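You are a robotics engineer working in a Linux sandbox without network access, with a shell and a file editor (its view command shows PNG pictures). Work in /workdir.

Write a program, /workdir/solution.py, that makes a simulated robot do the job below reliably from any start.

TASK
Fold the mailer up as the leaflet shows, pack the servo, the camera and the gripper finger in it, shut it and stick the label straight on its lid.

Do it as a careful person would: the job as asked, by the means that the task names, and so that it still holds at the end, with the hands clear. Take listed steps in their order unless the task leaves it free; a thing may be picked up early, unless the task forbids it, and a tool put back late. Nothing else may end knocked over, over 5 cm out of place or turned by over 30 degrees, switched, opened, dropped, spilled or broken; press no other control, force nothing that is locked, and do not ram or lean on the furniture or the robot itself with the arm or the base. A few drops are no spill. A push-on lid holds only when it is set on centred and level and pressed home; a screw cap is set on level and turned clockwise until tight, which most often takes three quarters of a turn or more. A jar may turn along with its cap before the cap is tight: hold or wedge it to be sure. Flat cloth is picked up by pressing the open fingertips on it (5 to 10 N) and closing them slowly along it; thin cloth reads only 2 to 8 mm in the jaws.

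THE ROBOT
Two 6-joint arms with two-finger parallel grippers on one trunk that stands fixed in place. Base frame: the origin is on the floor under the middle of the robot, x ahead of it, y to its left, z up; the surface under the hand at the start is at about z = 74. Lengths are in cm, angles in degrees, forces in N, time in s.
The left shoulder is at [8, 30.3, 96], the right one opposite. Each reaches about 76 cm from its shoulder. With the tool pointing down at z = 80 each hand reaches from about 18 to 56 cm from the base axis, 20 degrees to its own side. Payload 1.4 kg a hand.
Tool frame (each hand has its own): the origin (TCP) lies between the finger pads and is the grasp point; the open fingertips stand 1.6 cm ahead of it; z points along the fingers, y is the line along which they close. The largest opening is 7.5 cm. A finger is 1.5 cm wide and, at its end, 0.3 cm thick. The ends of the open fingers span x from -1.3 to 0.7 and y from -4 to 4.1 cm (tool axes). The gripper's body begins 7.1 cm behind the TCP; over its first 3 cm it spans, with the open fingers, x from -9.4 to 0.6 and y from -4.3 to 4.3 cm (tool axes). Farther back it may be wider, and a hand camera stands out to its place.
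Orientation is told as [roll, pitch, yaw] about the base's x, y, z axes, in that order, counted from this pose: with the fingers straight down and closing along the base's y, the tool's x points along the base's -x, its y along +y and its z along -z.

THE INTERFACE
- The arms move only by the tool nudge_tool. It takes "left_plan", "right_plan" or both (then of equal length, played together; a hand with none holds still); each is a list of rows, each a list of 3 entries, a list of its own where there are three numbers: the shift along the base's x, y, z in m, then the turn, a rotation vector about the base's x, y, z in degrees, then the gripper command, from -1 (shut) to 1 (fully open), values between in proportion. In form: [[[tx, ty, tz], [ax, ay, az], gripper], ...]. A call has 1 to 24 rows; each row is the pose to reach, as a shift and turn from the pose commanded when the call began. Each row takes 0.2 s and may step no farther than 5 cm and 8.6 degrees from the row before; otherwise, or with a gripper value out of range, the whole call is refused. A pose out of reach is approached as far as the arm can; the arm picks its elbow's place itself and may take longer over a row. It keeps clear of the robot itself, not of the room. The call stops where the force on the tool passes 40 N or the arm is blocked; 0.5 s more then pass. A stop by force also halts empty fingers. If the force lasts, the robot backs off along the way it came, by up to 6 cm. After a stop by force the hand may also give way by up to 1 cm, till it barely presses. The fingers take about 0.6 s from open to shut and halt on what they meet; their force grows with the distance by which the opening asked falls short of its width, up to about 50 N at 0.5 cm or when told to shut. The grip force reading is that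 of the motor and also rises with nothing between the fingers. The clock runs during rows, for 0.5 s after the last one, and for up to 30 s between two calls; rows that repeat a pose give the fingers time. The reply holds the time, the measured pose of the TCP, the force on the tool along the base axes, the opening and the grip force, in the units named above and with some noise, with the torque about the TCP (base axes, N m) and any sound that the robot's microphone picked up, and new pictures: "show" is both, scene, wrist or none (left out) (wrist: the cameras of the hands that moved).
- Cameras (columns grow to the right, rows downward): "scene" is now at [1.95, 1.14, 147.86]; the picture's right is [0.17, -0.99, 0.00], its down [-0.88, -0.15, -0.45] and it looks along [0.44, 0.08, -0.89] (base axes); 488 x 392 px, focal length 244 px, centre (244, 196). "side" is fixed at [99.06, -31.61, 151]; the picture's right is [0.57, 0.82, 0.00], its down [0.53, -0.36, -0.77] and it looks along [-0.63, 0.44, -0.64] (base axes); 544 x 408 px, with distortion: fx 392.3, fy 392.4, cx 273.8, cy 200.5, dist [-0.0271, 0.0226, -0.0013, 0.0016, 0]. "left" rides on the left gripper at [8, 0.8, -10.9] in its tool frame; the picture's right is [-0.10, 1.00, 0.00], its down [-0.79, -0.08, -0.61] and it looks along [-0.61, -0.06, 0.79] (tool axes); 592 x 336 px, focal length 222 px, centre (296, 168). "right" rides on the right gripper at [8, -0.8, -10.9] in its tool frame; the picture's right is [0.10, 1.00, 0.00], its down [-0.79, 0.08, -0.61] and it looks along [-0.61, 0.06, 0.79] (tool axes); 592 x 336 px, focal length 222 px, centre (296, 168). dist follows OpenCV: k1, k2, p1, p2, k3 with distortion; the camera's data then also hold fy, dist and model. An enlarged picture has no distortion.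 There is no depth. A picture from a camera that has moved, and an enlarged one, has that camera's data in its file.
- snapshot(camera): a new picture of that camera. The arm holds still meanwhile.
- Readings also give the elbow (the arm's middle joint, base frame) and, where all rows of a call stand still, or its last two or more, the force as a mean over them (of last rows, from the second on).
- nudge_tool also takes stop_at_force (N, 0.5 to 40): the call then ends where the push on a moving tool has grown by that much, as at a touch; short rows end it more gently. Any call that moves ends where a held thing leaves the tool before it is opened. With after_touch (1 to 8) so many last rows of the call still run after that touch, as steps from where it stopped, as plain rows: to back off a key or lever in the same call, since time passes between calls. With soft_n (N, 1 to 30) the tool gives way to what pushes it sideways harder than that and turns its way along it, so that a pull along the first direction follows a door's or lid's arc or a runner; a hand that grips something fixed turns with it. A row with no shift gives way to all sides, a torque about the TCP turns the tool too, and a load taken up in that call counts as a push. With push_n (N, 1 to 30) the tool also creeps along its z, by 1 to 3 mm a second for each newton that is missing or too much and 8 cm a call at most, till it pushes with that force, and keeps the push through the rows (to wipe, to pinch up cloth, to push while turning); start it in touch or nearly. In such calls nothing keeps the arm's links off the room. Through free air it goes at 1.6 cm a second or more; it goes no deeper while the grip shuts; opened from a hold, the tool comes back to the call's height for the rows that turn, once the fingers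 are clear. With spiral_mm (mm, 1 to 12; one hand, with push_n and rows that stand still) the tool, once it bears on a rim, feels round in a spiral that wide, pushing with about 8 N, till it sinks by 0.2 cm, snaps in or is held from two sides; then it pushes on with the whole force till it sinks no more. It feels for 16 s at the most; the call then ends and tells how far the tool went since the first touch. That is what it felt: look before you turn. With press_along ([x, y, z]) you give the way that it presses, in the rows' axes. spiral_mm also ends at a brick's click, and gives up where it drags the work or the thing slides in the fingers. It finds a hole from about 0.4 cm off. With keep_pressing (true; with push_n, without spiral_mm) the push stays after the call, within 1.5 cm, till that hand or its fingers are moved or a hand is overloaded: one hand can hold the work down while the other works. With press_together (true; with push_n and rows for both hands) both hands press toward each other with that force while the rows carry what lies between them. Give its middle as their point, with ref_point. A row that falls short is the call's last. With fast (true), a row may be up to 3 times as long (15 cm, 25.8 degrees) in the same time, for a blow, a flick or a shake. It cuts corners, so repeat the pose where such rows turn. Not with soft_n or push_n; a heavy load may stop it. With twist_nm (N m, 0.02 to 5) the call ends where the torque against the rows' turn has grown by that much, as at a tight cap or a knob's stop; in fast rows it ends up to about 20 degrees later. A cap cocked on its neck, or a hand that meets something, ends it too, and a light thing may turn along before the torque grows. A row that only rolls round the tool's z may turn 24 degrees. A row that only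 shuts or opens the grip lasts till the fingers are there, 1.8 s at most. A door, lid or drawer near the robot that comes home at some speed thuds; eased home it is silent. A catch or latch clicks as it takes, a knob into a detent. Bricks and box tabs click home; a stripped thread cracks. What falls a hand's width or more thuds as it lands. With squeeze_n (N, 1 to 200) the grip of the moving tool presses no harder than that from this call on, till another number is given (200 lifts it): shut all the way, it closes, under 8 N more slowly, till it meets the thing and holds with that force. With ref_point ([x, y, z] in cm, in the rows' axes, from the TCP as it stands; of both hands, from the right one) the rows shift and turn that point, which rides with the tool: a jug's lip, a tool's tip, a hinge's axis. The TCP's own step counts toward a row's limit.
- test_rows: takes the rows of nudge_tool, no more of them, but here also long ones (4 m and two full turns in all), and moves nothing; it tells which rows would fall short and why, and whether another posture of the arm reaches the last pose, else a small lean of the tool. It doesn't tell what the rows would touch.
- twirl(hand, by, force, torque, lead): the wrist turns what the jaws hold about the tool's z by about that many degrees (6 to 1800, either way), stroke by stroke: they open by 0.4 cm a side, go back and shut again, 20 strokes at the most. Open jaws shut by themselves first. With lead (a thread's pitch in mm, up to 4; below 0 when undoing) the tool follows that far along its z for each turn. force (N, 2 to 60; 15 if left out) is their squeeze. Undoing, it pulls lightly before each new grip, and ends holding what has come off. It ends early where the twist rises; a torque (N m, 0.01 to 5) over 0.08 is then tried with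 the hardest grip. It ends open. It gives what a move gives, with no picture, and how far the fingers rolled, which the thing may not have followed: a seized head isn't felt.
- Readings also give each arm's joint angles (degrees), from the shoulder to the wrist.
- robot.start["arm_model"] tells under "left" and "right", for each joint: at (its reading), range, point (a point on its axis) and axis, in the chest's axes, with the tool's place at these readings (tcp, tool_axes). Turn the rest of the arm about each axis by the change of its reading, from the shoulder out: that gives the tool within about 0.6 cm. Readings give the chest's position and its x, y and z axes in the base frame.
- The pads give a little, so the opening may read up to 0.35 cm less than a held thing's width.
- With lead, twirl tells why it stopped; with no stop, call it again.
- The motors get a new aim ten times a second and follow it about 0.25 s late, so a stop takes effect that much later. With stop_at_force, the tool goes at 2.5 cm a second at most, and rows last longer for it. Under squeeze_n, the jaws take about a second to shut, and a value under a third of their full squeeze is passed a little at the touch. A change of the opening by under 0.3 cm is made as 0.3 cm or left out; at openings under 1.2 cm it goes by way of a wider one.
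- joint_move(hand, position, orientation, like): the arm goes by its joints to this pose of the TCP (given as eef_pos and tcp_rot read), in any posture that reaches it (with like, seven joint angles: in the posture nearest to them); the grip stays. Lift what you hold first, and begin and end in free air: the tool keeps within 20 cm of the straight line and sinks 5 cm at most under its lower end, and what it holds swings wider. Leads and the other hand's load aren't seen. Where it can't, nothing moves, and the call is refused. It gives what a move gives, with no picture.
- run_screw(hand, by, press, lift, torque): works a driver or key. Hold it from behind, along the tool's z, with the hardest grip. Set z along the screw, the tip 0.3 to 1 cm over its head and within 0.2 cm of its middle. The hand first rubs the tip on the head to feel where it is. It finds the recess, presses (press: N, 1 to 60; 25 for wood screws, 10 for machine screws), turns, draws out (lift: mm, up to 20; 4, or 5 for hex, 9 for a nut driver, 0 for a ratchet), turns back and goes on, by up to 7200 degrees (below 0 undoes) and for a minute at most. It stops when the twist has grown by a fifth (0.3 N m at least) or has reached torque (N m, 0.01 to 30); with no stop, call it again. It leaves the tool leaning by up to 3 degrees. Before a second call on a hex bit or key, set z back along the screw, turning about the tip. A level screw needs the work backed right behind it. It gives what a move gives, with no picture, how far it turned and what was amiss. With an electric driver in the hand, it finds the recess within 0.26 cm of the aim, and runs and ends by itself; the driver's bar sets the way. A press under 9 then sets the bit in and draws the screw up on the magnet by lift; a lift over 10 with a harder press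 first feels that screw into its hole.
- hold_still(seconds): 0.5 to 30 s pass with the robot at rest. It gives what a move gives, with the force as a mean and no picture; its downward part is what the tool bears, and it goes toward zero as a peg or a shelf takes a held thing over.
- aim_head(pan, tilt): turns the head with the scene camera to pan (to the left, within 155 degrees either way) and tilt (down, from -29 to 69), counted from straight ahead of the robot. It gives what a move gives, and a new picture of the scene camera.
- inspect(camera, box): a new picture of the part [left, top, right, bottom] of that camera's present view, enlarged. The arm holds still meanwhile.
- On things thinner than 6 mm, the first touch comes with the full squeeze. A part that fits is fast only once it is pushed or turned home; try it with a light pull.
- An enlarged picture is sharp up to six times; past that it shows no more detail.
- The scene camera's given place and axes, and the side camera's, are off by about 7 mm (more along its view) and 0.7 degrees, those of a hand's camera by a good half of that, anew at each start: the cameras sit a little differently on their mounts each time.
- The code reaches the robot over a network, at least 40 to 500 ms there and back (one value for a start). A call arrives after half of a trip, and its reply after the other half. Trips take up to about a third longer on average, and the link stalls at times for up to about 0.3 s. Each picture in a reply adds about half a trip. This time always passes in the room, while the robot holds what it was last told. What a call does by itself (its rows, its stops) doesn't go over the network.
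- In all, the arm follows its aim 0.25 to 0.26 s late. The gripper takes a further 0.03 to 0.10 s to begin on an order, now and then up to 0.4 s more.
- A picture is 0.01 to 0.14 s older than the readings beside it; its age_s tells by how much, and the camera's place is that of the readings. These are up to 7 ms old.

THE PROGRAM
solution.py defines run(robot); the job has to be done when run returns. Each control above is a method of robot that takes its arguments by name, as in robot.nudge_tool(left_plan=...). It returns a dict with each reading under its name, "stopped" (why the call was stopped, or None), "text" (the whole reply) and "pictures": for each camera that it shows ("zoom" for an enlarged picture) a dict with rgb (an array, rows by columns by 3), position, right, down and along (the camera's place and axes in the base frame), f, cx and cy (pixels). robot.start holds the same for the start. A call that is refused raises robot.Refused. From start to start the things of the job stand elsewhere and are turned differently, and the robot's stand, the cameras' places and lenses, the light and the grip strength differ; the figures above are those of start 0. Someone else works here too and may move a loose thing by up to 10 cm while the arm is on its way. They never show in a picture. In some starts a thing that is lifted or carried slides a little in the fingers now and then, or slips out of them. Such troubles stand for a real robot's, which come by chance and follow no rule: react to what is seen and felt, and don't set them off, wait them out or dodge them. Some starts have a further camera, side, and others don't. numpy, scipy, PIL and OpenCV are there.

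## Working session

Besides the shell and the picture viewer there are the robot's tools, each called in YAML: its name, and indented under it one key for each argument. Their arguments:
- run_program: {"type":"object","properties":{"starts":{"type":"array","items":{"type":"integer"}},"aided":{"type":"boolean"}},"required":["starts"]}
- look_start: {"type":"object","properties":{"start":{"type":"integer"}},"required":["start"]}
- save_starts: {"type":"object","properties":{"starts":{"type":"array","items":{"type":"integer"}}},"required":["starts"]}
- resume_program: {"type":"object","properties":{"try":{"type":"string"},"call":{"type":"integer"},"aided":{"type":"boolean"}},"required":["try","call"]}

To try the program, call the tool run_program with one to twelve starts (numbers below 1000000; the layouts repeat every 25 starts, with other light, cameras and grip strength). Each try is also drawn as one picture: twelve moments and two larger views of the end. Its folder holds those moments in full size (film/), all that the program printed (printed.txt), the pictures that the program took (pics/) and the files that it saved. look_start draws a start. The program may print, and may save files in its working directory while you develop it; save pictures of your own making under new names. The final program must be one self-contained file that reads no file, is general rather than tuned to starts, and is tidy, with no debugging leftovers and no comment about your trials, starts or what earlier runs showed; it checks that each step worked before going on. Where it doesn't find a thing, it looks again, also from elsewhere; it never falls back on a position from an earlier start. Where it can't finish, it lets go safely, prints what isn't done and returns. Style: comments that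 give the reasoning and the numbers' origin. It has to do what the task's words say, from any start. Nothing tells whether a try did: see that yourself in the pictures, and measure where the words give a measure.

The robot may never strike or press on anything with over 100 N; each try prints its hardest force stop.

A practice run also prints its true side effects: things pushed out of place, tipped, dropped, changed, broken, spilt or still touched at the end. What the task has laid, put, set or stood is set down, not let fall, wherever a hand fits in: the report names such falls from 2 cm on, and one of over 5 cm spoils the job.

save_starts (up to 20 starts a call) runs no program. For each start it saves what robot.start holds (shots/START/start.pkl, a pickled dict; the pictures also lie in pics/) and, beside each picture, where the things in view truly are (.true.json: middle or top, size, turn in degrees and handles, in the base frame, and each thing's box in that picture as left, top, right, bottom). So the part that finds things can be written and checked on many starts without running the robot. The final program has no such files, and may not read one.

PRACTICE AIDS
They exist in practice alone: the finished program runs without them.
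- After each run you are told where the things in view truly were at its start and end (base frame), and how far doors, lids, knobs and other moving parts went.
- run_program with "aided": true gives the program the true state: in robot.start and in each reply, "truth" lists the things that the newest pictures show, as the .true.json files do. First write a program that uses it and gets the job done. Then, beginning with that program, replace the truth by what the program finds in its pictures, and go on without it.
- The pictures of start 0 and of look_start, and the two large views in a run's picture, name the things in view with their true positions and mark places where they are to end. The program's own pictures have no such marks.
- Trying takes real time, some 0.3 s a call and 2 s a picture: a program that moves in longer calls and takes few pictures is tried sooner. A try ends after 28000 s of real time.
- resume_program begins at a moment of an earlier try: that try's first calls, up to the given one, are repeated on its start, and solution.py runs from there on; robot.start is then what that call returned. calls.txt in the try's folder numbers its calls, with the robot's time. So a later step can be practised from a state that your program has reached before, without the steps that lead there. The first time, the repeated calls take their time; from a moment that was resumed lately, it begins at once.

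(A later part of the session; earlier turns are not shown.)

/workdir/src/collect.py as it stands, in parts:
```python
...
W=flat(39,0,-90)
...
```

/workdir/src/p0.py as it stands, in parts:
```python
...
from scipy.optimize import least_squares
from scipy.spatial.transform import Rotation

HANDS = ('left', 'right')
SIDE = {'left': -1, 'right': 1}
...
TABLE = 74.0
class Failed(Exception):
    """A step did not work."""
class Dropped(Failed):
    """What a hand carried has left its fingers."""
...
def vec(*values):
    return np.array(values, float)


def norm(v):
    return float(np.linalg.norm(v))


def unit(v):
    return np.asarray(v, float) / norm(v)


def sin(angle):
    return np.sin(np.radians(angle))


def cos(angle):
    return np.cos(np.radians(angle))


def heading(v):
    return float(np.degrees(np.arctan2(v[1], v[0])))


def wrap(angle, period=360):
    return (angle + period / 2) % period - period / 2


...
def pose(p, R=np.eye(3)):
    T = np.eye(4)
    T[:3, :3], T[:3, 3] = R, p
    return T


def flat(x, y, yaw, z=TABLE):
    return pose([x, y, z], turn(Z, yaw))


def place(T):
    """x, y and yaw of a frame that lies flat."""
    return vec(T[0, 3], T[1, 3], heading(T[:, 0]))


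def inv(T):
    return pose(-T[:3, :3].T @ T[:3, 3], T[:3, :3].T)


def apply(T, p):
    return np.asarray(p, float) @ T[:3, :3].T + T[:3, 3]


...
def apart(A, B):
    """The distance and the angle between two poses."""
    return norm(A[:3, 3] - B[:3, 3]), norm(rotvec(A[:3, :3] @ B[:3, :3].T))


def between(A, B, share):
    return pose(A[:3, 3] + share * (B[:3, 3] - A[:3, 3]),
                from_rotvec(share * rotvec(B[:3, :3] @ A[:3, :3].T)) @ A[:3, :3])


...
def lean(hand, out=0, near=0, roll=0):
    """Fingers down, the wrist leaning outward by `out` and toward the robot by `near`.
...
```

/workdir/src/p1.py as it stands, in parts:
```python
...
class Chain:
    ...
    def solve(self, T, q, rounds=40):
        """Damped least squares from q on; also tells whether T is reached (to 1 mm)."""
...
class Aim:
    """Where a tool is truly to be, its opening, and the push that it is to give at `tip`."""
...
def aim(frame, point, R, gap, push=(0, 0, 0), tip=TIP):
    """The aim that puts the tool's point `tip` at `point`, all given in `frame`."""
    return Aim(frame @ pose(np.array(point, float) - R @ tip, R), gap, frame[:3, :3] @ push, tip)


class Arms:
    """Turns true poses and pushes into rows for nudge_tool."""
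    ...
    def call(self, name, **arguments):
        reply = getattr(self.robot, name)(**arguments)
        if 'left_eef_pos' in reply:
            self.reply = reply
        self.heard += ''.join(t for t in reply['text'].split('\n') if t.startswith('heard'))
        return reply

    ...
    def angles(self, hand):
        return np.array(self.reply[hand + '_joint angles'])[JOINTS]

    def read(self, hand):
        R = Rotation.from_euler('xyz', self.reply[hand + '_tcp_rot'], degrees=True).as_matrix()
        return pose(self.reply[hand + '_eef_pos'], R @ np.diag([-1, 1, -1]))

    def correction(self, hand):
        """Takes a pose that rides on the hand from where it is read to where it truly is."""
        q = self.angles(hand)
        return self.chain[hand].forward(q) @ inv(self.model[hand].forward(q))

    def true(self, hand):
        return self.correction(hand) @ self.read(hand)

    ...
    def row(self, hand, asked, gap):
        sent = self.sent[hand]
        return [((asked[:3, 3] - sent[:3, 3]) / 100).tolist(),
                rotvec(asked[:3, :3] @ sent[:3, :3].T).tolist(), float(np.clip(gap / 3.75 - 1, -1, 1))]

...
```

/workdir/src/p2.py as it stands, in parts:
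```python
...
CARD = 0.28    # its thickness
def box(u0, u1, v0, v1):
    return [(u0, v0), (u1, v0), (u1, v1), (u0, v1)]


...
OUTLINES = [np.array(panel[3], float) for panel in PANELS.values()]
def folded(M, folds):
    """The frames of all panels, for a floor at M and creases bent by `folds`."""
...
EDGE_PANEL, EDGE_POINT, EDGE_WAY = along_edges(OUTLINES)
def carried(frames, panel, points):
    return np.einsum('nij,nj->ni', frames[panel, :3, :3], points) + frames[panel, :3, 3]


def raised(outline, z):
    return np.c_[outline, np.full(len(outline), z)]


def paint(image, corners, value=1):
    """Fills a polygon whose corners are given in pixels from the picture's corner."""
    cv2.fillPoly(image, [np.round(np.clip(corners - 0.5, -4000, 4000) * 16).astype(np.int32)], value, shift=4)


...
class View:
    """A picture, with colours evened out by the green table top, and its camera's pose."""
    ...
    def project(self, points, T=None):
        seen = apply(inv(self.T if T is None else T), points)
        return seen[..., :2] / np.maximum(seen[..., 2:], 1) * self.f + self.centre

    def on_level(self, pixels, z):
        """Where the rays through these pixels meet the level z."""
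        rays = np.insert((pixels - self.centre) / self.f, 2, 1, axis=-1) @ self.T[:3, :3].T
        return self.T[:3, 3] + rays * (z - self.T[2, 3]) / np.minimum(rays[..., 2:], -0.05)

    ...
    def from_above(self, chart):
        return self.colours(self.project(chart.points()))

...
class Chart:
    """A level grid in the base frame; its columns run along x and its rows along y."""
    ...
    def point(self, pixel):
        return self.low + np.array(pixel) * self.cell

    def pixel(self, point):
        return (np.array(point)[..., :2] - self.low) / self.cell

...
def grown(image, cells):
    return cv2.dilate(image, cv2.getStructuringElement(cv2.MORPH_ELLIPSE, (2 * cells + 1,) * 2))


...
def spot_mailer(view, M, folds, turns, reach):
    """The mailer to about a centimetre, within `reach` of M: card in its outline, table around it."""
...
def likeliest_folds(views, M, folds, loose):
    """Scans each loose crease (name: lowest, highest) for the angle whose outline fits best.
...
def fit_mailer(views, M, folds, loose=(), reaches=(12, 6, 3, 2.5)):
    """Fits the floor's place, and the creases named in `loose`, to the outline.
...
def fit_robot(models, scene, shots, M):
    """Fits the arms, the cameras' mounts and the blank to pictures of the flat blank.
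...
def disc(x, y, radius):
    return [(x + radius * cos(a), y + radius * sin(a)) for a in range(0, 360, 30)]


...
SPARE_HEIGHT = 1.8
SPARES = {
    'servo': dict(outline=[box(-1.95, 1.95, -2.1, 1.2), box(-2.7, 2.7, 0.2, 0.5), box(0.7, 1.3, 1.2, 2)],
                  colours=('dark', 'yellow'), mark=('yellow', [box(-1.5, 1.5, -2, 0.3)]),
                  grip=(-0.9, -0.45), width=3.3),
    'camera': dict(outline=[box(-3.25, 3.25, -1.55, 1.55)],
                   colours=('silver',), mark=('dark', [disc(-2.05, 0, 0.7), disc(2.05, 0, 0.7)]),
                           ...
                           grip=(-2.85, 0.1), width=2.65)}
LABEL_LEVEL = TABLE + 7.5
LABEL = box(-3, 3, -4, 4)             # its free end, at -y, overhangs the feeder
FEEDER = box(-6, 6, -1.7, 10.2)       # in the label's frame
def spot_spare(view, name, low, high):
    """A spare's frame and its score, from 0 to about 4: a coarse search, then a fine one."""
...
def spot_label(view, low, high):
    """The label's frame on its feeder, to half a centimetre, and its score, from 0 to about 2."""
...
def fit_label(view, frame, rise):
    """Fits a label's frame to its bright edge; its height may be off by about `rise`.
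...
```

```bash
cd /workdir/src; cat > p3.py <<'E'


# ---------------------------------------------------------------- looking and keeping clear

ROOM = Chart((0, -80), (100, 80), 0.5)
AHEAD = flat(39, 0, -90)     # the mailer's frame when it lies straight before the robot
PLATE = 15.5                 # the robot's own base plate reaches this far ahead, and this high
TALL = 40


def hand_points(gap):
    """Points on a hand's fingers, body, camera and wrist, in the tool's frame."""
    points = [(x, s * (gap / 2 + np.interp(z, [-7.1, 1.6], [1.8, 0.3])), z)
              for s in (-1, 1) for z in np.arange(1.6, -7.1, -1)
              for x in np.linspace(np.interp(z, [-4.5, -3.4, 1.6], [-9.4, -5, -0.6]), 0.65, 5)]
    points += itertools.product(np.linspace(-9.4, 0.6, 5), (-4.3, 0, 4.3), (-7.1, -10.1))
    points += itertools.product((6.3, 10.3), (-2.9, 2.9), (-10.5, -14.5))
    points += itertools.product((-7.9, -0.9), (-3.5, 3.5), (-15, -20))
    return np.array(points)


def footprint(frame, outlines, margin=0):
    """The cells of ROOM under outlines that are given in `frame`."""
    image = np.zeros(ROOM.shape, np.uint8)
    for outline in outlines:
        paint(image, ROOM.pixel(apply(frame, raised(outline, 0))))
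    return grown(image, round(margin / ROOM.cell)) > 0


class Bench:
    """The robot at its table: where things are, and where a hand may go."""

    def __init__(self, robot):
        self.arms = Arms(robot)
        self.mount = {camera: np.eye(4) for camera in HANDS + ('scene',)}
        self.overview = None             # the scene camera's last whole picture
        self.M, self.folds = None, {}    # the mailer's frame and how far its creases are bent
        self.spares = {}                 # the frames of the spares
        self.label = None                # the label's frame on its feeder
        self.edge = None                 # x of the table's front edge
        self.fixtures = np.zeros(ROOM.shape)

    def at(self, *arguments, **more):
        return aim(self.M, *arguments, **more)

    def go(self, **paths):
        return self.arms.go(**paths)

    def both(self, make, waypoints, **how):
        return self.go(**{h: [make(h, *w) for w in waypoints] for h in HANDS}, **how)

    def park(self, *hands, gap=0):
        """Out of the scene camera's sight of the table."""
        self.go(**{h: aim(AHEAD, [SIDE[h] * 38, -13, 29], lean(h, 6, 0, 10), gap) for h in hands or HANDS},
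                step=4.5, swing=8)

    def view(self, camera, picture):
        view = View(picture)
        view.T = view.given @ self.mount[camera]
        if camera in HANDS:
            view.T = self.arms.correction(camera) @ view.T
        return view

    def snap(self, camera):
        return self.view(camera, self.arms.call('snapshot', camera=camera)['pictures'][camera])

    def turn_head(self, pan, tilt):
        self.overview = self.view('scene', self.arms.call('aim_head', pan=pan, tilt=tilt)['pictures']['scene'])

    def zoom(self, points, margin):
        """An enlarged picture of the scene camera with `margin` cm around these points."""
        view, points = self.overview, np.atleast_2d(points)
        pixels = view.project(points, view.given @ self.mount['scene'])
        size = np.array(view.red.shape[::-1])
        spare = margin * view.f / norm(points.mean(0) - view.T[:3, 3])
        low, high = pixels.min(0) - spare, pixels.max(0) + spare
        span = size * np.clip(((high - low) / size).max(), 1 / 6, 1)
        corner = np.clip((low + high - span) / 2, 0, size - span)
        box_in_view = np.r_[corner, corner + span].astype(int).tolist()
        return self.view('scene', self.arms.call('inspect', camera='scene', box=box_in_view)['pictures']['zoom'])

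    def mailer_view(self):
        return self.zoom(carried(folded(self.M, self.folds), EDGE_PANEL, EDGE_POINT), 7)

    def look(self, loose=None, hands=()):
        """Measures the mailer's place and the creases in `loose` (name: lowest, highest angle).

        Tells whether the mailer lies elsewhere than was thought.
        """
        loose = loose or {}
        views = [self.mailer_view()] + [self.snap(h) for h in hands]
        seeds = [self.M]
        score, rough = spot_mailer(views[0], self.M, self.folds, range(-32, 33, 4), 13)
        if score > 0.5 and max(np.divide(apart(rough, self.M), (1.2, 5))) > 1:
            seeds.append(rough)
        fits = [fit_mailer(views[:1], M, likeliest_folds(views, M, self.folds, loose), loose) for M in seeds]
        M, folds, count = max(fits, key=lambda fit: fit[2])
        moved = count >= 20 and max(np.divide(apart(M, self.M), (0.7, 3))) > 1
        if count >= 20:
            self.M, self.folds = M, folds
        return moved

    def approach(self, make, loose=None, **how):
        """Goes to the hovering aims that `make` gives, and follows if the mailer was moved meanwhile."""
        for _ in range(3):
            self.go(**make(), **how)
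            if not self.look(loose):
                return

    def find_blank(self):
        """Looks for the flat blank, turning the head if it is not in plain sight."""
        for pan, tilt in ((0, 62), (-20, 58), (20, 58)):
            self.turn_head(pan, tilt)
            score, self.M = spot_mailer(self.overview, flat(45, 0, 0), {}, range(0, 360, 4), 35)
            if score > 1:
                view = self.mailer_view()
                self.M, _, count = fit_mailer([view], self.M, {}, reaches=(16, 8, 4, 2.5))
                if count >= 40:
                    return view
        raise Failed('the mailer is not to be seen')

    def calibrate(self):
        """Learns where hands and cameras truly are from pictures of the flat blank."""
        # Five poses near those of the work that differ in every joint: u, v, z, out, near, roll.
        poses = ((20, -6, 16, 0, 0, 25), (18, 0, 13, 14, 0, 90), (23, 6, 19, -8, 15, 105),
                 (15, -3, 14, 25, 28, 35), (23, 0, 20, -8, 0, 60))
        self.park(gap=7.5)
        self.find_blank()
        # The hands keep to the blank's side of the table, but clear of the leaflet and the feeder.
        station = flat(39, np.clip(self.M[1, 3], -4, 4), -90)
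        shots = []
        for u, v, z, *attitude in poses:
            reply = self.go(**{h: aim(station, [SIDE[h] * u, v, z], lean(h, *attitude), 7.5) for h in HANDS},
                            step=4.5, swing=8, hold=1, options=dict(show='wrist'))
            shots += [(h, self.arms.angles(h), self.arms.read(h), self.arms.gap(h), View(reply['pictures'][h]))
                      for h in HANDS]
        before = self.M
        self.park()
        scene = self.find_blank()
        if max(np.divide(apart(before, self.M), (0.4, 1.5))) > 1:
            raise Failed('the mailer was moved while the cameras measured it')
        chains, mount, M, counts = fit_robot(self.arms.model, scene, shots, self.M)
        if min(sum(counts[1::2]), sum(counts[2::2])) < 150:
            raise Failed('the hands\' cameras do not agree on the mailer\'s outline')
        self.arms.chain, self.mount, self.M = chains, mount, flat(*place(M))
        self.overview.T = self.overview.given @ mount['scene']
        for h in HANDS:
            self.arms.aim[h] = Aim(self.arms.true(h), 0)

    def find_spare(self, name, around=None):
        """Looks for a spare with the scene camera, then with the left hand's from several places."""
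        areas = [(around - 14, around + 14)] if around is not None else []
        areas += [(vec(16, y - 32), vec(68, y + 32)) for y in (31, -10)]
        found = []
        for low, high in areas:
            found.append(spot_spare(self.zoom(raised([low, high], TABLE), 0), name, low, high))
            if found[-1][0] > SURE:
                break
        for y in (40, 15, -10) if max(score for score, _ in found) <= SURE else ():
            self.go(left=aim(flat(42, y, -90), [0, 0, 27], lean('left', 0, -8), 0), step=4.5, swing=8)
            found.append(spot_spare(self.snap('left'), name, (16, y - 25), (68, y + 25)))
            if found[-1][0] > SURE:
                break
        score, frame = max(found, key=lambda f: f[0])
        if score < LIKELY:
            raise Failed(f'the {name} is not to be seen')
        self.spares[name] = frame

    def find_label(self):
        for attempt in range(3):
            score, frame = spot_label(self.snap('scene'), (15, -70), (80, 20))
            if score > 1.3:
                self.label, share = fit_label(self.zoom(frame[:3, 3], 10), frame, 0.003)
                if share > 0.5:
                    return
            self.park('right')
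            self.turn_head(-12 * (attempt + 1), 62)
        raise Failed('the label is not to be seen')

    def survey(self):
        """Finds the spares, the label, the table's front edge and all that stands fixed on it."""
        view = self.overview
        colour = view.from_above(ROOM)
        table = cv2.morphologyEx(colour['table'].astype(np.uint8), cv2.MORPH_OPEN, np.ones((5, 5)))
        self.edge = np.percentile([row.argmax() for row in table if row.any()], 30) * ROOM.cell
        other = ~colour['table'] & ~footprint(self.M, OUTLINES, 1.5)
        for name in SPARES:
            self.find_spare(name)
            other &= ~footprint(self.spares[name], [disc(0, 0, 6.5)])
        self.find_label()
        feeder = np.vstack([apply(self.label, raised(FEEDER, z)) for z in (0, TABLE - LABEL_LEVEL)])
        hidden = view.on_level(view.project(feeder), TABLE)[:, :2].astype(np.float32)
        other &= ~footprint(np.eye(4), [cv2.convexHull(hidden)[:, 0]], 2.5)
        other[:, :int((self.edge + 2) / ROOM.cell)] = False
        self.fixtures = TALL * cv2.morphologyEx(other.astype(np.uint8), cv2.MORPH_OPEN, np.ones((7, 7))).astype(float)
        self.fixtures[:, :int(PLATE / ROOM.cell)] = PLATE

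    def heights(self, margin, spares=SPARES, mailer=True):
        """How high things stand over each cell of ROOM, each thing widened by `margin`."""
        heights = np.maximum(self.fixtures, (LABEL_LEVEL - TABLE) * footprint(self.label, [FEEDER, LABEL]))
        for name in spares:
            heights = np.maximum(heights, SPARE_HEIGHT * footprint(self.spares[name], SPARES[name]['outline']))
        for T, outline in zip(folded(self.M, self.folds), OUTLINES) if mailer else ():
            top = apply(T, raised(outline, 0))[:, 2].max() - TABLE
            if top > 1:
                heights = np.maximum(heights, top * footprint(T, [outline]))
        return grown(heights, round(margin / ROOM.cell))

    def reaches(self, hand, goal):
        """Whether the arm gets there from its usual posture with 6 degrees left in each joint."""
        chain = self.arms.chain[hand]
        start = aim(AHEAD, [SIDE[hand] * 22, 0, 10], lean(hand, 0, 10), 0).T
        q = chain.at
        for share in (0, 0.35, 0.7, 1):
            q, reached = chain.solve(between(start, goal.T, share), q, 25 if share == 1 else 5)
        return reached and np.abs(q[:, None] - chain.range).min() > 6

    def fits(self, hand, goals, heights):
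        """Whether the hand is clear of all things at these aims, and reaches them."""
        for goal in goals:
            points = apply(goal.T, hand_points(goal.gap))
            under = ROOM.at(heights, points)
            if (points[:, 2] - TABLE < np.where(under > 0, under + 0.3, -0.3)).any():
                return False
        return all(self.reaches(hand, goal) for goal in goals)
E
cat > p4.py <<'E'


# ---------------------------------------------------------------- handling the spares

# Where each spare is packed: its u, and the ways to hold it as (turned about, lean, v of the
# fingertips). With these leans the wide side of the fingers just passes the back wall and
# their straight side the front wall.
BERTHS = {'servo': (-4.8, [(about_face, n, v) for n, v in ((22, -1.2), (29, -0.2), (16, -2)) for about_face in (0, 180)]),
          'camera': (0.6, [(about_face, n, v) for n, v in ((22, -1.2), (29, -0.2), (16, -2)) for about_face in (0, 180)]),
          'gripper finger': (5.2, [(0, 20, -1.6), (0, 15, -2), (180, 37, 1.7)])}
GRIP_LEVEL = 0.45    # of the fingertips over what the spare lies on


def grip_frame(name, frame, about_face):
    """A frame at the place to grip a spare, with v along its length."""
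    return frame @ flat(*SPARES[name]['grip'], about_face - 90, 0)


def over(frame, near, gap, z=0, v=0, push=0):
    """The left hand z above the grip at `frame`."""
    return aim(frame, [0, v, GRIP_LEVEL + z], lean('left', 0, near), gap, [0, 0, -push])


class Carrier(Bench):
    """Takes up spares with the left hand and sets them down."""

    held = None

    def grips(self, name, frame, ways):
        """Those of the ways (turned about, lean, ...) in which the hand gets at a spare at `frame`."""
        heights = self.heights(0.5, set(self.spares) - {name})
        gap = SPARES[name]['width'] + 3.2
        for way in ways:
            G = grip_frame(name, frame, way[0])
            if self.fits('left', [over(G, way[1], gap), over(G, way[1], gap, 7)], heights):
                yield way

    def packing_grip(self, name, frame):
        return next(self.grips(name, frame, BERTHS[name][1]), None)

    def take(self, name, way):
        """Grips a spare and lifts it 3.5 cm; False if it has been moved so far that the way may not fit."""
        about_face, near = way[:2]
        width = SPARES[name]['width']
        G = grip_frame(name, self.spares[name], about_face)
        self.go(left=[over(G, near, width + 3.2, 13), over(G, near, width + 3.2, 7)], step=4.5, swing=8, hold=1)
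        was = self.spares[name]
        score, seen = spot_spare(self.snap('left'), name, was[:2, 3] - 9, was[:2, 3] + 9)
        if score < LIKELY or apart(seen, was)[0] > 2:
            self.go(left=over(G, near, 0, 13))
            self.park('left')
            self.find_spare(name, was[:2, 3])
            if score >= LIKELY or apart(self.spares[name], was)[0] > 1:
                return False
            self.go(left=[over(G, near, width + 3.2, 13), over(G, near, width + 3.2, 7)], step=4.5, swing=8)
        elif score > SURE:
            # The hand's own camera tells the place better, the scene camera the direction.
            self.spares[name] = flat(*place(seen)[:2], place(was)[2])
            G = grip_frame(name, self.spares[name], about_face)
        self.go(left=over(G, near, width + 3.2, 2.5))
        self.go(left=over(G, near, width + 3.2), step=1, trim=0.8)
        self.go(left=over(G, near, 0), hold=2, trim=0.3, options=dict(squeeze_n=30))
        if not 1.2 < self.arms.gap('left') < width + 1.3:
            raise Failed(f'the fingers missed the {name}')
        self.held = name
        self.carry(over(G, near, 0, 3.5), step=1.5)
        return True

    def carry(self, path, **how):
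        self.go(left=path, carrying=True, **how)
        if self.arms.gap('left') < 1.2:
            raise Dropped(f'the {self.held} slipped out')

    def set_down(self, G, near):
        """Lowers what is held till it bears on the ground, lets go and rises."""
        self.carry(over(G, near, 0, 1.5), step=2)
        self.carry(over(G, near, 0, 0, push=2), step=0.5, trim=0.8, hold=1)
        gap = self.arms.gap('left') + 1.1
        self.go(left=over(G, near, gap), hold=2, trim=0.01, options=dict(squeeze_n=200))
        self.held = None
        self.go(left=over(G, near, gap, 3), step=1.5)
        return gap

    def set_aside(self, name, keep_out):
        """Moves a spare to the nearest free place outside `keep_out` where it can be taken for packing."""
        taken = (self.heights(1.5, set(self.spares) - {name}) > 0) | keep_out | footprint(self.M, OUTLINES, 2)
        others = [frame[:3, 3] for other, frame in self.spares.items() if other != name]
        spots = [flat(x, y, yaw) for x in np.arange(max(self.edge + 6, 31), 60, 2) for y in range(12, 62, 2)
                 for yaw in (0, 30, -30)]
        spots = [F for F in spots if min(norm(F[:3, 3] - p) for p in others) > 8
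                 and not ROOM.at(taken, apply(F, raised(np.vstack(SPARES[name]['outline'] + [[(0, 0)]]), 0))).any()]
        spots.sort(key=lambda F: apart(F, self.spares[name])[0] + 0.2 * abs(place(F)[2]) + 0.5 * abs(F[0, 3] - 42))
        ways = [(about_face, near) for near in (20, 8, -5, 33, -17, -27, 41) for about_face in (0, 180)]
        for way in self.grips(name, self.spares[name], ways):
            for spot in spots[:60]:
                spot = spot @ flat(0, 0, way[0], 0)
                if any(self.grips(name, spot, [way])) and self.packing_grip(name, spot):
                    if self.take(name, way):
                        G = grip_frame(name, spot, way[0])
                        self.carry(over(G, way[1], 0, 3.5), swing=8)
                        gap = self.set_down(G, way[1])
                        self.spares[name] = spot
                        self.go(left=over(G, way[1], gap, 12), step=4.5)
                    return
        raise Failed(f'there is no way to move the {name} aside')


# ---------------------------------------------------------------- laying the blank straight

HUB = vec(0, 4.5, 0)    # the blank needs the least room when it turns about this point


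class Dragger(Carrier):
    """Slides the flat blank under two pressing fingertips to where both hands can fold it."""

    work = None

    def choose_work_place(self):
        """Straight before the robot, as far aside as the feeder and the leaflet demand.

        The finger that lifts the front wall needs 15.5 cm of table before the floor's middle,
        and the hands reach 31 cm to each side when they lift the inner walls.
        """
        blocked = self.heights(0.5, (), mailer=False) > 0

        def cost(W):
            room = footprint(W, OUTLINES + [box(-31, 31, -2, 10), box(-27.5, 27.5, -14, 10)])
            return (room & blocked)[:, int(self.edge / ROOM.cell):].sum() + abs(W[1, 3] - np.clip(self.M[1, 3], -2, 2))

        self.work = min((flat(max(38.5, self.edge + 15.5), y, -90) for y in range(-4, 12)), key=cost)

    def route(self):
        """Frames from the blank to the work place, by the detour that passes things best."""
        blocked = self.heights(1.5, (), mailer=False) > 0
        spares = [footprint(frame, SPARES[name]['outline'], 1.5) for name, frame in self.spares.items()]
        start, end = apply(self.M, HUB), apply(self.work, HUB)
        twist = wrap(place(self.work)[2] - place(self.M)[2])
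        routes = []
        for angle in [twist] + [twist - 360 * np.sign(twist)] * (abs(twist) > 110):
            for detour in itertools.product(range(-9, 10, 3), range(-15, 16, 3), [0]):
                count = int(max(abs(angle) / 5, (norm(end - start) + 2 * norm(detour)) / 2, 2))
                frames = []
                for share in np.linspace(0, 1, count + 1):
                    hub = start + share * (end - start) + np.array(detour) * min(1, 4 * share, 4 - 4 * share)
                    frames.append(flat(*hub[:2], place(self.M)[2] + share * angle) @ pose(-HUB))
                points = np.vstack([apply(F, EDGE_POINT[::2]) for F in frames[1:]])
                hubs = np.array([apply(F, HUB)[0] for F in frames])
                # The hub must stay well on the table and within the hands' reach.
                stray = np.clip(self.edge + 12 - hubs, 0, None).max() + np.clip(hubs - 54, 0, None).max()
                cost = (3 * ROOM.at(blocked, points).sum() + 12 * sum(ROOM.at(s, points).any() for s in spares)
                        + 20 * stray + 1.5 * norm(detour) + abs(angle) / 6)
                routes.append((cost, frames))
        return min(routes, key=lambda route: route[0])[1]

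    def pressing(self, hand, frame, point, z=0, push=(0, 0, 0)):
        """Shut fingertips on a point of the blank, leaning toward the shoulder as the distance asks."""
        spot = apply(frame, point)
        away = spot[:2] - self.arms.chain[hand].point[0, :2]
        radial = flat(*spot[:2], heading(away) - 90)
        tilt = np.clip(12 + 2.4 * (norm(away) - 46), 12, 39)
        return aim(radial, [0, 0, CARD + z], lean(hand, 0, tilt), 0, radial[:3, :3].T @ push)

    def holds(self, frames, heights):
        """Two points on the card, far apart, that the hands can follow through these frames."""
        middle = frames[len(frames) // 2]
        card = grown((~footprint(middle, OUTLINES, 0.5)).astype(np.uint8), 4) == 0
        hub = apply(middle, HUB)
        options = itertools.product((0, 4, 8), (13, 11, 9.5), (0, 20, -20, 40, -40))
        for pull, half, slant in sorted(options, key=lambda o: o[0] - 2 * o[1] + abs(o[2]) / 8):
            centre = hub + pull * unit(vec(36, 0, TABLE) - hub + 1e-3 * U)
            spots = {h: centre + SIDE[h] * half * vec(sin(slant), -cos(slant), 0) for h in HANDS}
            points = {h: apply(inv(middle), spot) for h, spot in spots.items()}
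            goals = {h: [self.pressing(h, F, points[h]) for F in (frames[0], middle, frames[-1])] for h in HANDS}
            gaps = [cdist(apply(a.T, hand_points(0)), apply(b.T, hand_points(0))).min() for a, b in zip(*goals.values())]
            if (all(ROOM.at(card, spot) for spot in spots.values()) and min(gaps) > 4
                    and all(goal.T[0, 3] > self.edge + 2 for h in HANDS for goal in goals[h])
                    and all(self.fits(h, goals[h], heights) for h in HANDS)):
                return points
        return None

    def stroke(self, route):
        """Drags the blank along the route, by up to 70 degrees."""
        heights = self.heights(1, mailer=False)
        count = max(i for i in range(len(route)) if abs(wrap(place(route[1])[2] - place(route[0])[2])) * i <= 70)
        while (points := self.holds(route[:count + 1], heights)) is None:
            count = int(count * 0.7)
            if not count:
                raise Failed('the hands find no hold on the blank')
        self.go(**{h: [self.pressing(h, self.M, points[h], z) for z in (13, 3)] for h in HANDS}, step=4.5, swing=8)
        before = self.M
        if not (self.look() and apart(before, self.M)[0] > 2):
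            # 4 N on each finger grip the card; its drag on the table is about 0.6 of that.
            self.go(**{h: self.pressing(h, route[0], points[h], 0, -4 * Z) for h in HANDS}, step=0.8)
            paths = {h: [self.pressing(h, F, p, 0, 2.4 * unit(apply(F, p) - apply(last, p) + 1e-6) - 4 * Z)
                         for last, F in zip(route, route[1:count + 1])] for h, p in points.items()}
            self.go(**paths, step=2.4, ramp=5, hold=1)
            self.M = route[count]
        self.go(**{h: [self.pressing(h, self.M, points[h], z) for z in (0.3, 11)] for h in HANDS}, step=4, ramp=5)

    def lay_straight(self):
        self.choose_work_place()
        zone = footprint(self.work, OUTLINES + [box(-29, 29, -2, 4)], 1.5)
        for _ in range(14):
            # What is left then is made up when both hands hold the blank by its inner walls.
            there = max(np.divide(apart(self.M, self.work), (3, 8))) < 1
            route = [self.M] if there else self.route()
            swept = np.any([zone] + [footprint(F, OUTLINES, 1) for F in route], 0)
            in_way = [n for n, F in self.spares.items() if (footprint(F, SPARES[n]['outline']) & swept).any()]
            if in_way:
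                self.set_aside(max(in_way, key=lambda n: self.spares[n][1, 3]), swept)
            elif there:
                return
            else:
                self.stroke(route)
                self.look()
        raise Failed('the blank does not come to the work place')
E
python3 - <<'E'
s=open('/workdir/src/p2.py').read()
s=s.replace("LABEL_LEVEL = TABLE + 7.5\n","SURE, LIKELY = 2.9, 2.2                # scores of spot_spare; a spare in plain sight gets 3.4\nLABEL_LEVEL = TABLE + 7.5\n")
open('/workdir/src/p2.py','w').write(s)
s=open('/workdir/src/p0.py').read()
s=s.replace("from scipy.spatial.transform","from scipy.spatial.distance import cdist\nfrom scipy.spatial.transform")
open('/workdir/src/p0.py','w').write(s)
E
cut -c1-200 ../runs/044_start9/log.txt | head -14; echo;  cut -c1-200 ../runs/049_start9/log.txt | head -20; echo; cut -c1-200 ../runs/050_start9/log.txt | head -20
```

```text
94 behind  r[20.7  2.8  8.5] e[-0.   0.  -0.2] F[2. 1. 2.] g2.51 B=91.5 Lfe=89.3 Lbe=90.7 Lo=0.6 Lt=0.7 Li=42 Ri=39.2 Rw=-0.8 M=[38.5, -0.2, 74.1],-90.0,0
95 push  r[14.7  2.8  8.6] e[-0.4 -0.   0.1] F[ 1. -0.  2.] g7.50 Lfe=89.3 Lbe=90.7 Lo=0.6 Lt=0.7 Rfe=95.9 Rbe=88.7 Ro=63.5 Rt=3.7 Ri=56.9 Rw=-0.8 M=[38.5, -0.2, 74.1],-90.0,0
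96 push  r[9.3 2.8 8.8] e[-0.6  0.   0.4] F[ 1. -1.  1.] g7.50 Lfe=89.3 Lbe=90.7 Lo=0.6 Lt=0.7 Rfe=95.9 Rbe=89.2 Ro=80.2 Rt=4.9 Ri=61.6 Rw=-1.4 M=[38.5, -0.2, 74.1],-90.0,0
97 over150  r[7.8 3.1 7.6] e[-0.4  0.3  0.7] F[3. 0. 3.] g6.61 Lfe=89.1 Lbe=90.6 Lo=0.6 Lt=0.7 Rfe=95.9 Rbe=90 Ro=90.4 Rt=4.1 Ri=63.4 Rw=-2.9 M=[38.5, -0.1, 74.1],-90.0,0
98 over180  r[7.6 3.3 6.1] e[-0.   0.5  0.4] F[ 3. -0.  1.] g5.62 Lfe=89 Lbe=90.5 Lo=0.6 Lt=0.7 Rfe=95.9 Rbe=90 Ro=90.4 Rt=9.3 Ri=88.4 Rw=-2.9 M=[38.5, -0.1, 74.1],-90.0,0
99 over200  r[7.5 3.2 5.1] e[-0.2  0.4  0.4] F[3. 0. 3.] g4.97 Lfe=89.4 Lbe=90.6 Lo=0.6 Lt=0.7 Rfe=95.9 Rbe=90 Ro=90.4 Rt=10.1 Ri=106.4 Rw=-2.8 M=[38.5, -0.1, 74.1],-90.0,0
100 over220  r[7.8 3.2 4.3] e[-0.3  0.4  0.5] F[ 4. -2.  5.] g4.01 Lfe=89.4 Lbe=90.7 Lo=0.5 Lt=0.7 Rfe=90.3 Rbe=90 Ro=90.3 Rt=9.7 Ri=123.4 Rw=-2.8 M=[38.5, -0.1, 74.1],-90.0,0
101 over240  r[8.1 3.2 3.9] e[-0.5  0.4  0.8] F[ 4. -4. 10.] g3.08 Lfe=89.3 Lbe=90.6 Lo=0.5 Lt=0.7 Rfe=89.5 Rbe=89.6 Ro=89.7 Rt=27.8 Ri=118.4 Rw=-2.5 M=[38.5, -0.1, 74.1],-90.0,0
102 over255  r[8.5 3.2 3.7] e[-0.6  0.4  0.9] F[ 5. -3. 10.] g2.23 Lfe=89.3 Lbe=90.6 Lo=0.5 Lt=0.7 Rfe=89.6 Rbe=89.6 Ro=90.1 Rt=37 Ri=120.9 Rw=-2.7 M=[38.5, -0.1, 74.1],-90.0,0
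103 palm  r[ 9.  -3.4  8.9] e[-0.5  0.4  1.6] F[  4. -11.  23.] g1.81 Lfe=89.3 Lbe=90.2 Lo=0.5 Lt=0.7 Rfe=89.5 Rbe=89.6 Ro=89.9 Rt=46.4 Ri=118.2 Rw=-2.5 M=[38.6, 0.0, 74.1],-90.0,0
104 close  r[ 9.2 -3.2  8.6] e[-0.3  0.6  1.3] F[ 4. -8. 22.] g1.10 Lfe=89.3 Lbe=89.7 Lo=0.5 Lt=0.7 Rfe=90 Rbe=90.1 Ro=90.4 Rt=51.6 Ri=123.6 Rw=-2.4 M=[38.7, 0.0, 74.1],-89.0,0
105 press18  r[ 9.3 -3.2  7.7] e[-0.2  0.6  0.6] F[ 2. -4. 20.] g1.01 Lfe=89.3 Lbe=89.7 Lo=0.5 Lt=0.7 Rfe=90.1 Rbe=90.1 Ro=90.4 Rt=54.8 Ri=122.8 Rw=-2.1 M=[38.8, 0.0, 74.1],-89.0,0
   # 106 ['stopped in row 4 (right hand): the held thing left the tool; the commanded pose is now the measured one']

135 behind  l[-20.7   2.6   7.3] e[ 0.1 -0.2 -0.4] F[0. 1. 1.] g2.51 F=87.8 B=90.3 Lo=36.1 Lt=0.6 Li=39.3 Rfe=89.5 Ro=89.6 Rt=90 Rw=-1.4 M=[38.9, 0.0, 74.2],-88.0,0
136 push  l[-14.3   2.7   7.5] e[ 0.3 -0.1  0.2] F[-0. -1.  2.] g6.31 F=87.8 Lfe=89.9 Lbe=88.5 Lo=63.7 Lt=3.6 Li=56.3 Rfe=89.5 Ro=89.6 Rt=89.9 M=[38.9, 0.0, 74.1],-88.0,0
137 push  l[-10.8   2.7   8. ] e[ 0.8 -0.1  0.5] F[-2. -1.  1.] g6.31 F=87.8 Lfe=89.9 Lbe=88.5 Lo=70.7 Lt=6.3 Li=68.7 Rfe=89.5 Ro=89.7 Rt=89.9 M=[38.9, 0.0, 74.1],-88.0,0
138 push  l[-8.6  2.7  7.7] e[ 0.6 -0.1  0.4] F[-2. -1.  2.] g6.01 F=87.8 Lfe=89.9 Lbe=89.1 Lo=82.2 Lt=6.2 Li=67.5 Rfe=89.5 Ro=89.7 Rt=89.9 M=[38.9, 0.0, 74.1],-88.0,0
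139 over160  l[-7.6  2.6  6.7] e[ 0.3 -0.2  0.2] F[-2.  0.  2.] g6.33 B=90.3 Lfe=90.3 Lbe=90.3 Lo=90.4 Lt=6.3 Li=69.1 Rfe=89.5 Ro=89.7 Rt=89.9 M=[38.9, 0.0, 74.1],-88.0,0
140 over180  l[-7.5  2.7  5.8] e[ 0.1 -0.1  0.1] F[-2.  0.  1.] g5.64 B=90.2 Lfe=90.3 Lbe=90.2 Lo=90.4 Lt=10 Li=83.9 Rfe=89.6 Ro=89.9 Rt=89.9 M=[38.9, 0.0, 74.1],-88.0,0
141 over200  l[-7.5  2.8  4.8] e[0.2 0.  0.1] F[-3. -1.  4.] g4.95 B=90.2 Lfe=90.3 Lbe=90.2 Lo=90.4 Lt=11.1 Li=102.4 Rfe=89.6 Ro=90 Rt=89.9 M=[38.9, -0.1, 74.1],-89.0,0
142 over220  l[-7.8  2.9  4. ] e[0.2 0.1 0.3] F[-3. -0.  3.] g3.97 B=90.2 Lfe=90.3 Lbe=90.2 Lo=90.4 Lt=9.9 Li=121.3 Rfe=89.7 Ro=90.1 Rt=89.9 M=[38.9, -0.1, 74.1],-89.0,0
143 over240  l[-8.3  2.9  3.2] e[0.2 0.1 0.1] F[-3. -3.  5.] g2.79 B=90.2 Lfe=90 Lbe=90 Lo=90.4 Lt=9.7 Li=140.9 Rfe=89.7 Ro=90.2 Rt=89.9 M=[38.9, -0.2, 74.1],-89.0,0
144 over255  l[-8.7  2.9  3.1] e[0.4 0.1 0.3] F[-3. -1.  4.] g1.91 B=90.2 Lfe=90.1 Lbe=90.1 Lo=90.4 Lt=31.2 Li=131.9 Rfe=89.8 Ro=90.2 Rt=89.9 M=[38.9, -0.2, 74.1],-89.0,0
   # 145 ['stopped in row 5 (left hand): the held thing left the tool; the commanded pose is now the measured one']
146 palm  l[-9.2 -3.7  7.6] e[ 0.3 -0.2  0.3] F[-1. -5. 17.] g1.65 B=90.2 Lfe=90 Lbe=90 Lo=90.4 Lt=43 Li=126.4 Rfe=89.6 Ro=90 Rt=89.9 M=[39.0, -0.2, 74.1],-89.0,0
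   # 147 ['stopped in row 3 (left hand): the held thing left the tool; the commanded pose is now the measured one']
148 close  l[-9.4 -3.6  7.4] e[ 0.1 -0.1  0.1] F[ 0. -2. 17.] g1.11 B=90.2 Lfe=89.6 Lbe=89.6 Lo=90 Lt=63.1 Li=114 Rfe=89.6 Ro=89.7 Rt=89.9 M=[39.2, -0.2, 74.1],-89.0,0
149 press22  l[-9.6 -3.8  6.9] e[-0.1 -0.3 -0.2] F[ 0. -3. 25.] g1.11 B=90.2 Lfe=89.6 Lbe=89.6 Lo=89.8 Lt=69.6 Li=108.3 Rfe=89.6 Ro=89.8 Rt=89.9 M=[39.2, -0.2, 74.1],-89.0,0
150 press28  l[-9.8 -4.   6.7] e[-0.3 -0.5 -0.4] F[-1. -1. 30.] g1.11 B=90.2 Lfe=89.6 Lbe=89.6 Lo=89.8 Lt=69.6 Li=108.3 Rfe=89.6 Ro=89.8 Rt=89.9 M=[39.2, -0.2, 74.1],-89.0,0
151 press30  l[-9.7 -4.   6.7] e[-0.2 -0.6 -0.4] F[-1. -2. 31.] g1.11 B=90.2 Lfe=89.6 Lbe=89.6 Lo=89.8 Lt=69.6 Li=108.2 Rfe=89.6 Ro=89.8 Rt=89.9 M=[39.2, -0.2, 74.1],-89.0,0
152 press30  l[-9.7 -4.   6.7] e[-0.2 -0.6 -0.4] F[-2. -2. 30.] g1.12 B=90.1 Lfe=89.6 Lbe=89.6 Lo=89.8 Lt=69.6 Li=108.2 Rfe=89.6 Ro=89.8 Rt=89.9 M=[39.2, -0.2, 74.1],-89.0,0
153 press30  l[-9.7 -4.   6.7] e[-0.2 -0.6 -0.4] F[-1. -2. 31.] g1.12 B=90.1 Lfe=89.6 Lbe=89.6 Lo=89.8 Lt=69.6 Li=108.2 Rfe=89.6 Ro=89.8 Rt=89.9 M=[39.2, -0.2, 74.1],-89.0,0
154 press30  l[-9.7 -4.   6.7] e[-0.2 -0.6 -0.4] F[-2. -1. 32.] g1.12 B=90.1 Lfe=89.6 Lbe=89.6 Lo=89.8 Lt=69.7 Li=108.2 Rfe=89.6 Ro=89.9 Rt=89.9 M=[39.2, -0.2, 74.1],-89.0,0

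   # 145 ['stopped in row 5 (left hand): the held thing left the tool; the commanded pose is now the measured one']
146 palm  l[-9.3 -3.5  7.5] e[ 0.2 -0.6  0.2] F[ -3. -10.  20.] g1.64 B=90.2 Lfe=90 Lbe=90 Lo=90.3 Lt=46.2 Li=123.9 Rfe=89.6 Ro=90 Rt=89.9 Ri=90.5 M=[39.1, -0.2, 74.1],-89.0,0
147 close  l[-9.6 -3.5  7.4] e[-0.1 -0.6  0.1] F[-5. -6. 19.] g0.84 Lfe=90 Lbe=90 Lo=90.4 Lt=59.3 Li=120.3 Rfe=89.6 Ro=90 Rt=89.9 Ri=90.5 M=[39.1, -0.2, 74.1],-89.0,0
148 press22  l[-9.8 -3.7  6.9] e[-0.3 -0.8 -0.2] F[-2. -8. 29.] g0.92 Lfe=89.6 Lbe=89.6 Lo=90 Lt=71.6 Li=108.5 Rfe=89.6 Ro=90 Rt=89.9 Ri=90.5 M=[39.1, -0.2, 74.1],-89.0,0
   # 149 ['heard: click, click']
149 press30  l[-10.   -3.9   6.6] e[-0.5 -1.  -0.5] F[-1. -8. 34.] g0.93 Lfe=89.6 Lbe=89.6 Lo=90 Lt=80.3 Li=100 Rfe=89.6 Ro=90 Rt=89.9 Ri=90.5 M=[39.1, -0.2, 74.1],-89.0,0
150 loose  l[-9.8 -3.9  6.4] e[-0.3 -1.  -0.7] F[ 1. -4. 32.] g1.53 B=90.2 Lfe=89.5 Lbe=89.6 Lo=89.6 Lt=91.6 Li=88.7 Rfe=89.6 Ro=90 Rt=89.9 Ri=90.5 M=[39.1, -0.2, 74.1],-89.0,0
151 open  l[-9.  -3.2  7.3] e[ 0.5 -0.3 -0.2] F[ 2.  0. -1.] g2.53 B=90.2 Lfe=89.5 Lbe=89.5 Lo=89.6 Lt=91.5 Li=87.9 Rfe=89.7 Ro=90.1 Rt=89.9 Ri=90.5 M=[39.1, -0.2, 74.1],-89.0,0
154 grip  l[-9.7 -1.3  4.2] e[-0.2 -0.3 -0.3] F[-1. -1. 11.] g0.87 F=89 Lfe=89.7 Lbe=89.7 Lo=90.1 Lt=91.7 Li=88.7 Rfe=89.7 Ro=90.1 Rt=89.9 Ri=90.5 M=[39.1, -0.2, 74.1],-89.0,0
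157 free  l[-9.5 -4.3 10.8] e[ 0.  -0.3 -0.2] F[-1. -1. -1.] g2.97 F=89 Lfe=89.5 Lo=89.6 Lt=90.5 Li=88.9 Rfe=89.7 Ro=90.1 Rt=89.9 Ri=90.5 Rw=-1.3 M=[39.2, -0.2, 74.1],-89.0,0
160 grip  r[ 9.8 -1.8  3.4] e[ 0.3 -0.8 -1.1] F[-1.  3.  8.] g0.86 F=89.2 Lfe=89.5 Lo=89.6 Lt=90.5 Li=88.9 Rfe=89.6 Ro=90 Rt=87.9 Ri=92.6 M=[38.9, -0.4, 74.2],-89.0,0
163 free  r[ 9.4 -4.3 11. ] e[-0.1 -0.3 -0. ] F[-0. -1. -2.] g2.96 Lfe=89.5 Lo=89.6 Lt=90.5 Li=88.9 Rfe=89.6 Ro=89.6 Rt=86.7 Ri=92.7 Rw=-1.3 M=[39.0, -0.4, 74.1],-89.0,0
165 pic 1 None Lfe=89.5 Lo=89.6 Lt=90.5 Rfe=89.6 Ro=89.6 Rt=86.7 Ri=92.7 Rw=-1.3 M=[39.0, -0.4, 74.1],-89.0,0
166 pic 2 None Lfe=89.5 Lo=89.6 Lt=90.5 Rfe=89.6 Rbe=89.5 Ro=89.6 Rt=86.7 Ri=92.7 Rw=-1.3 M=[39.0, -0.4, 74.1],-89.0,0
```

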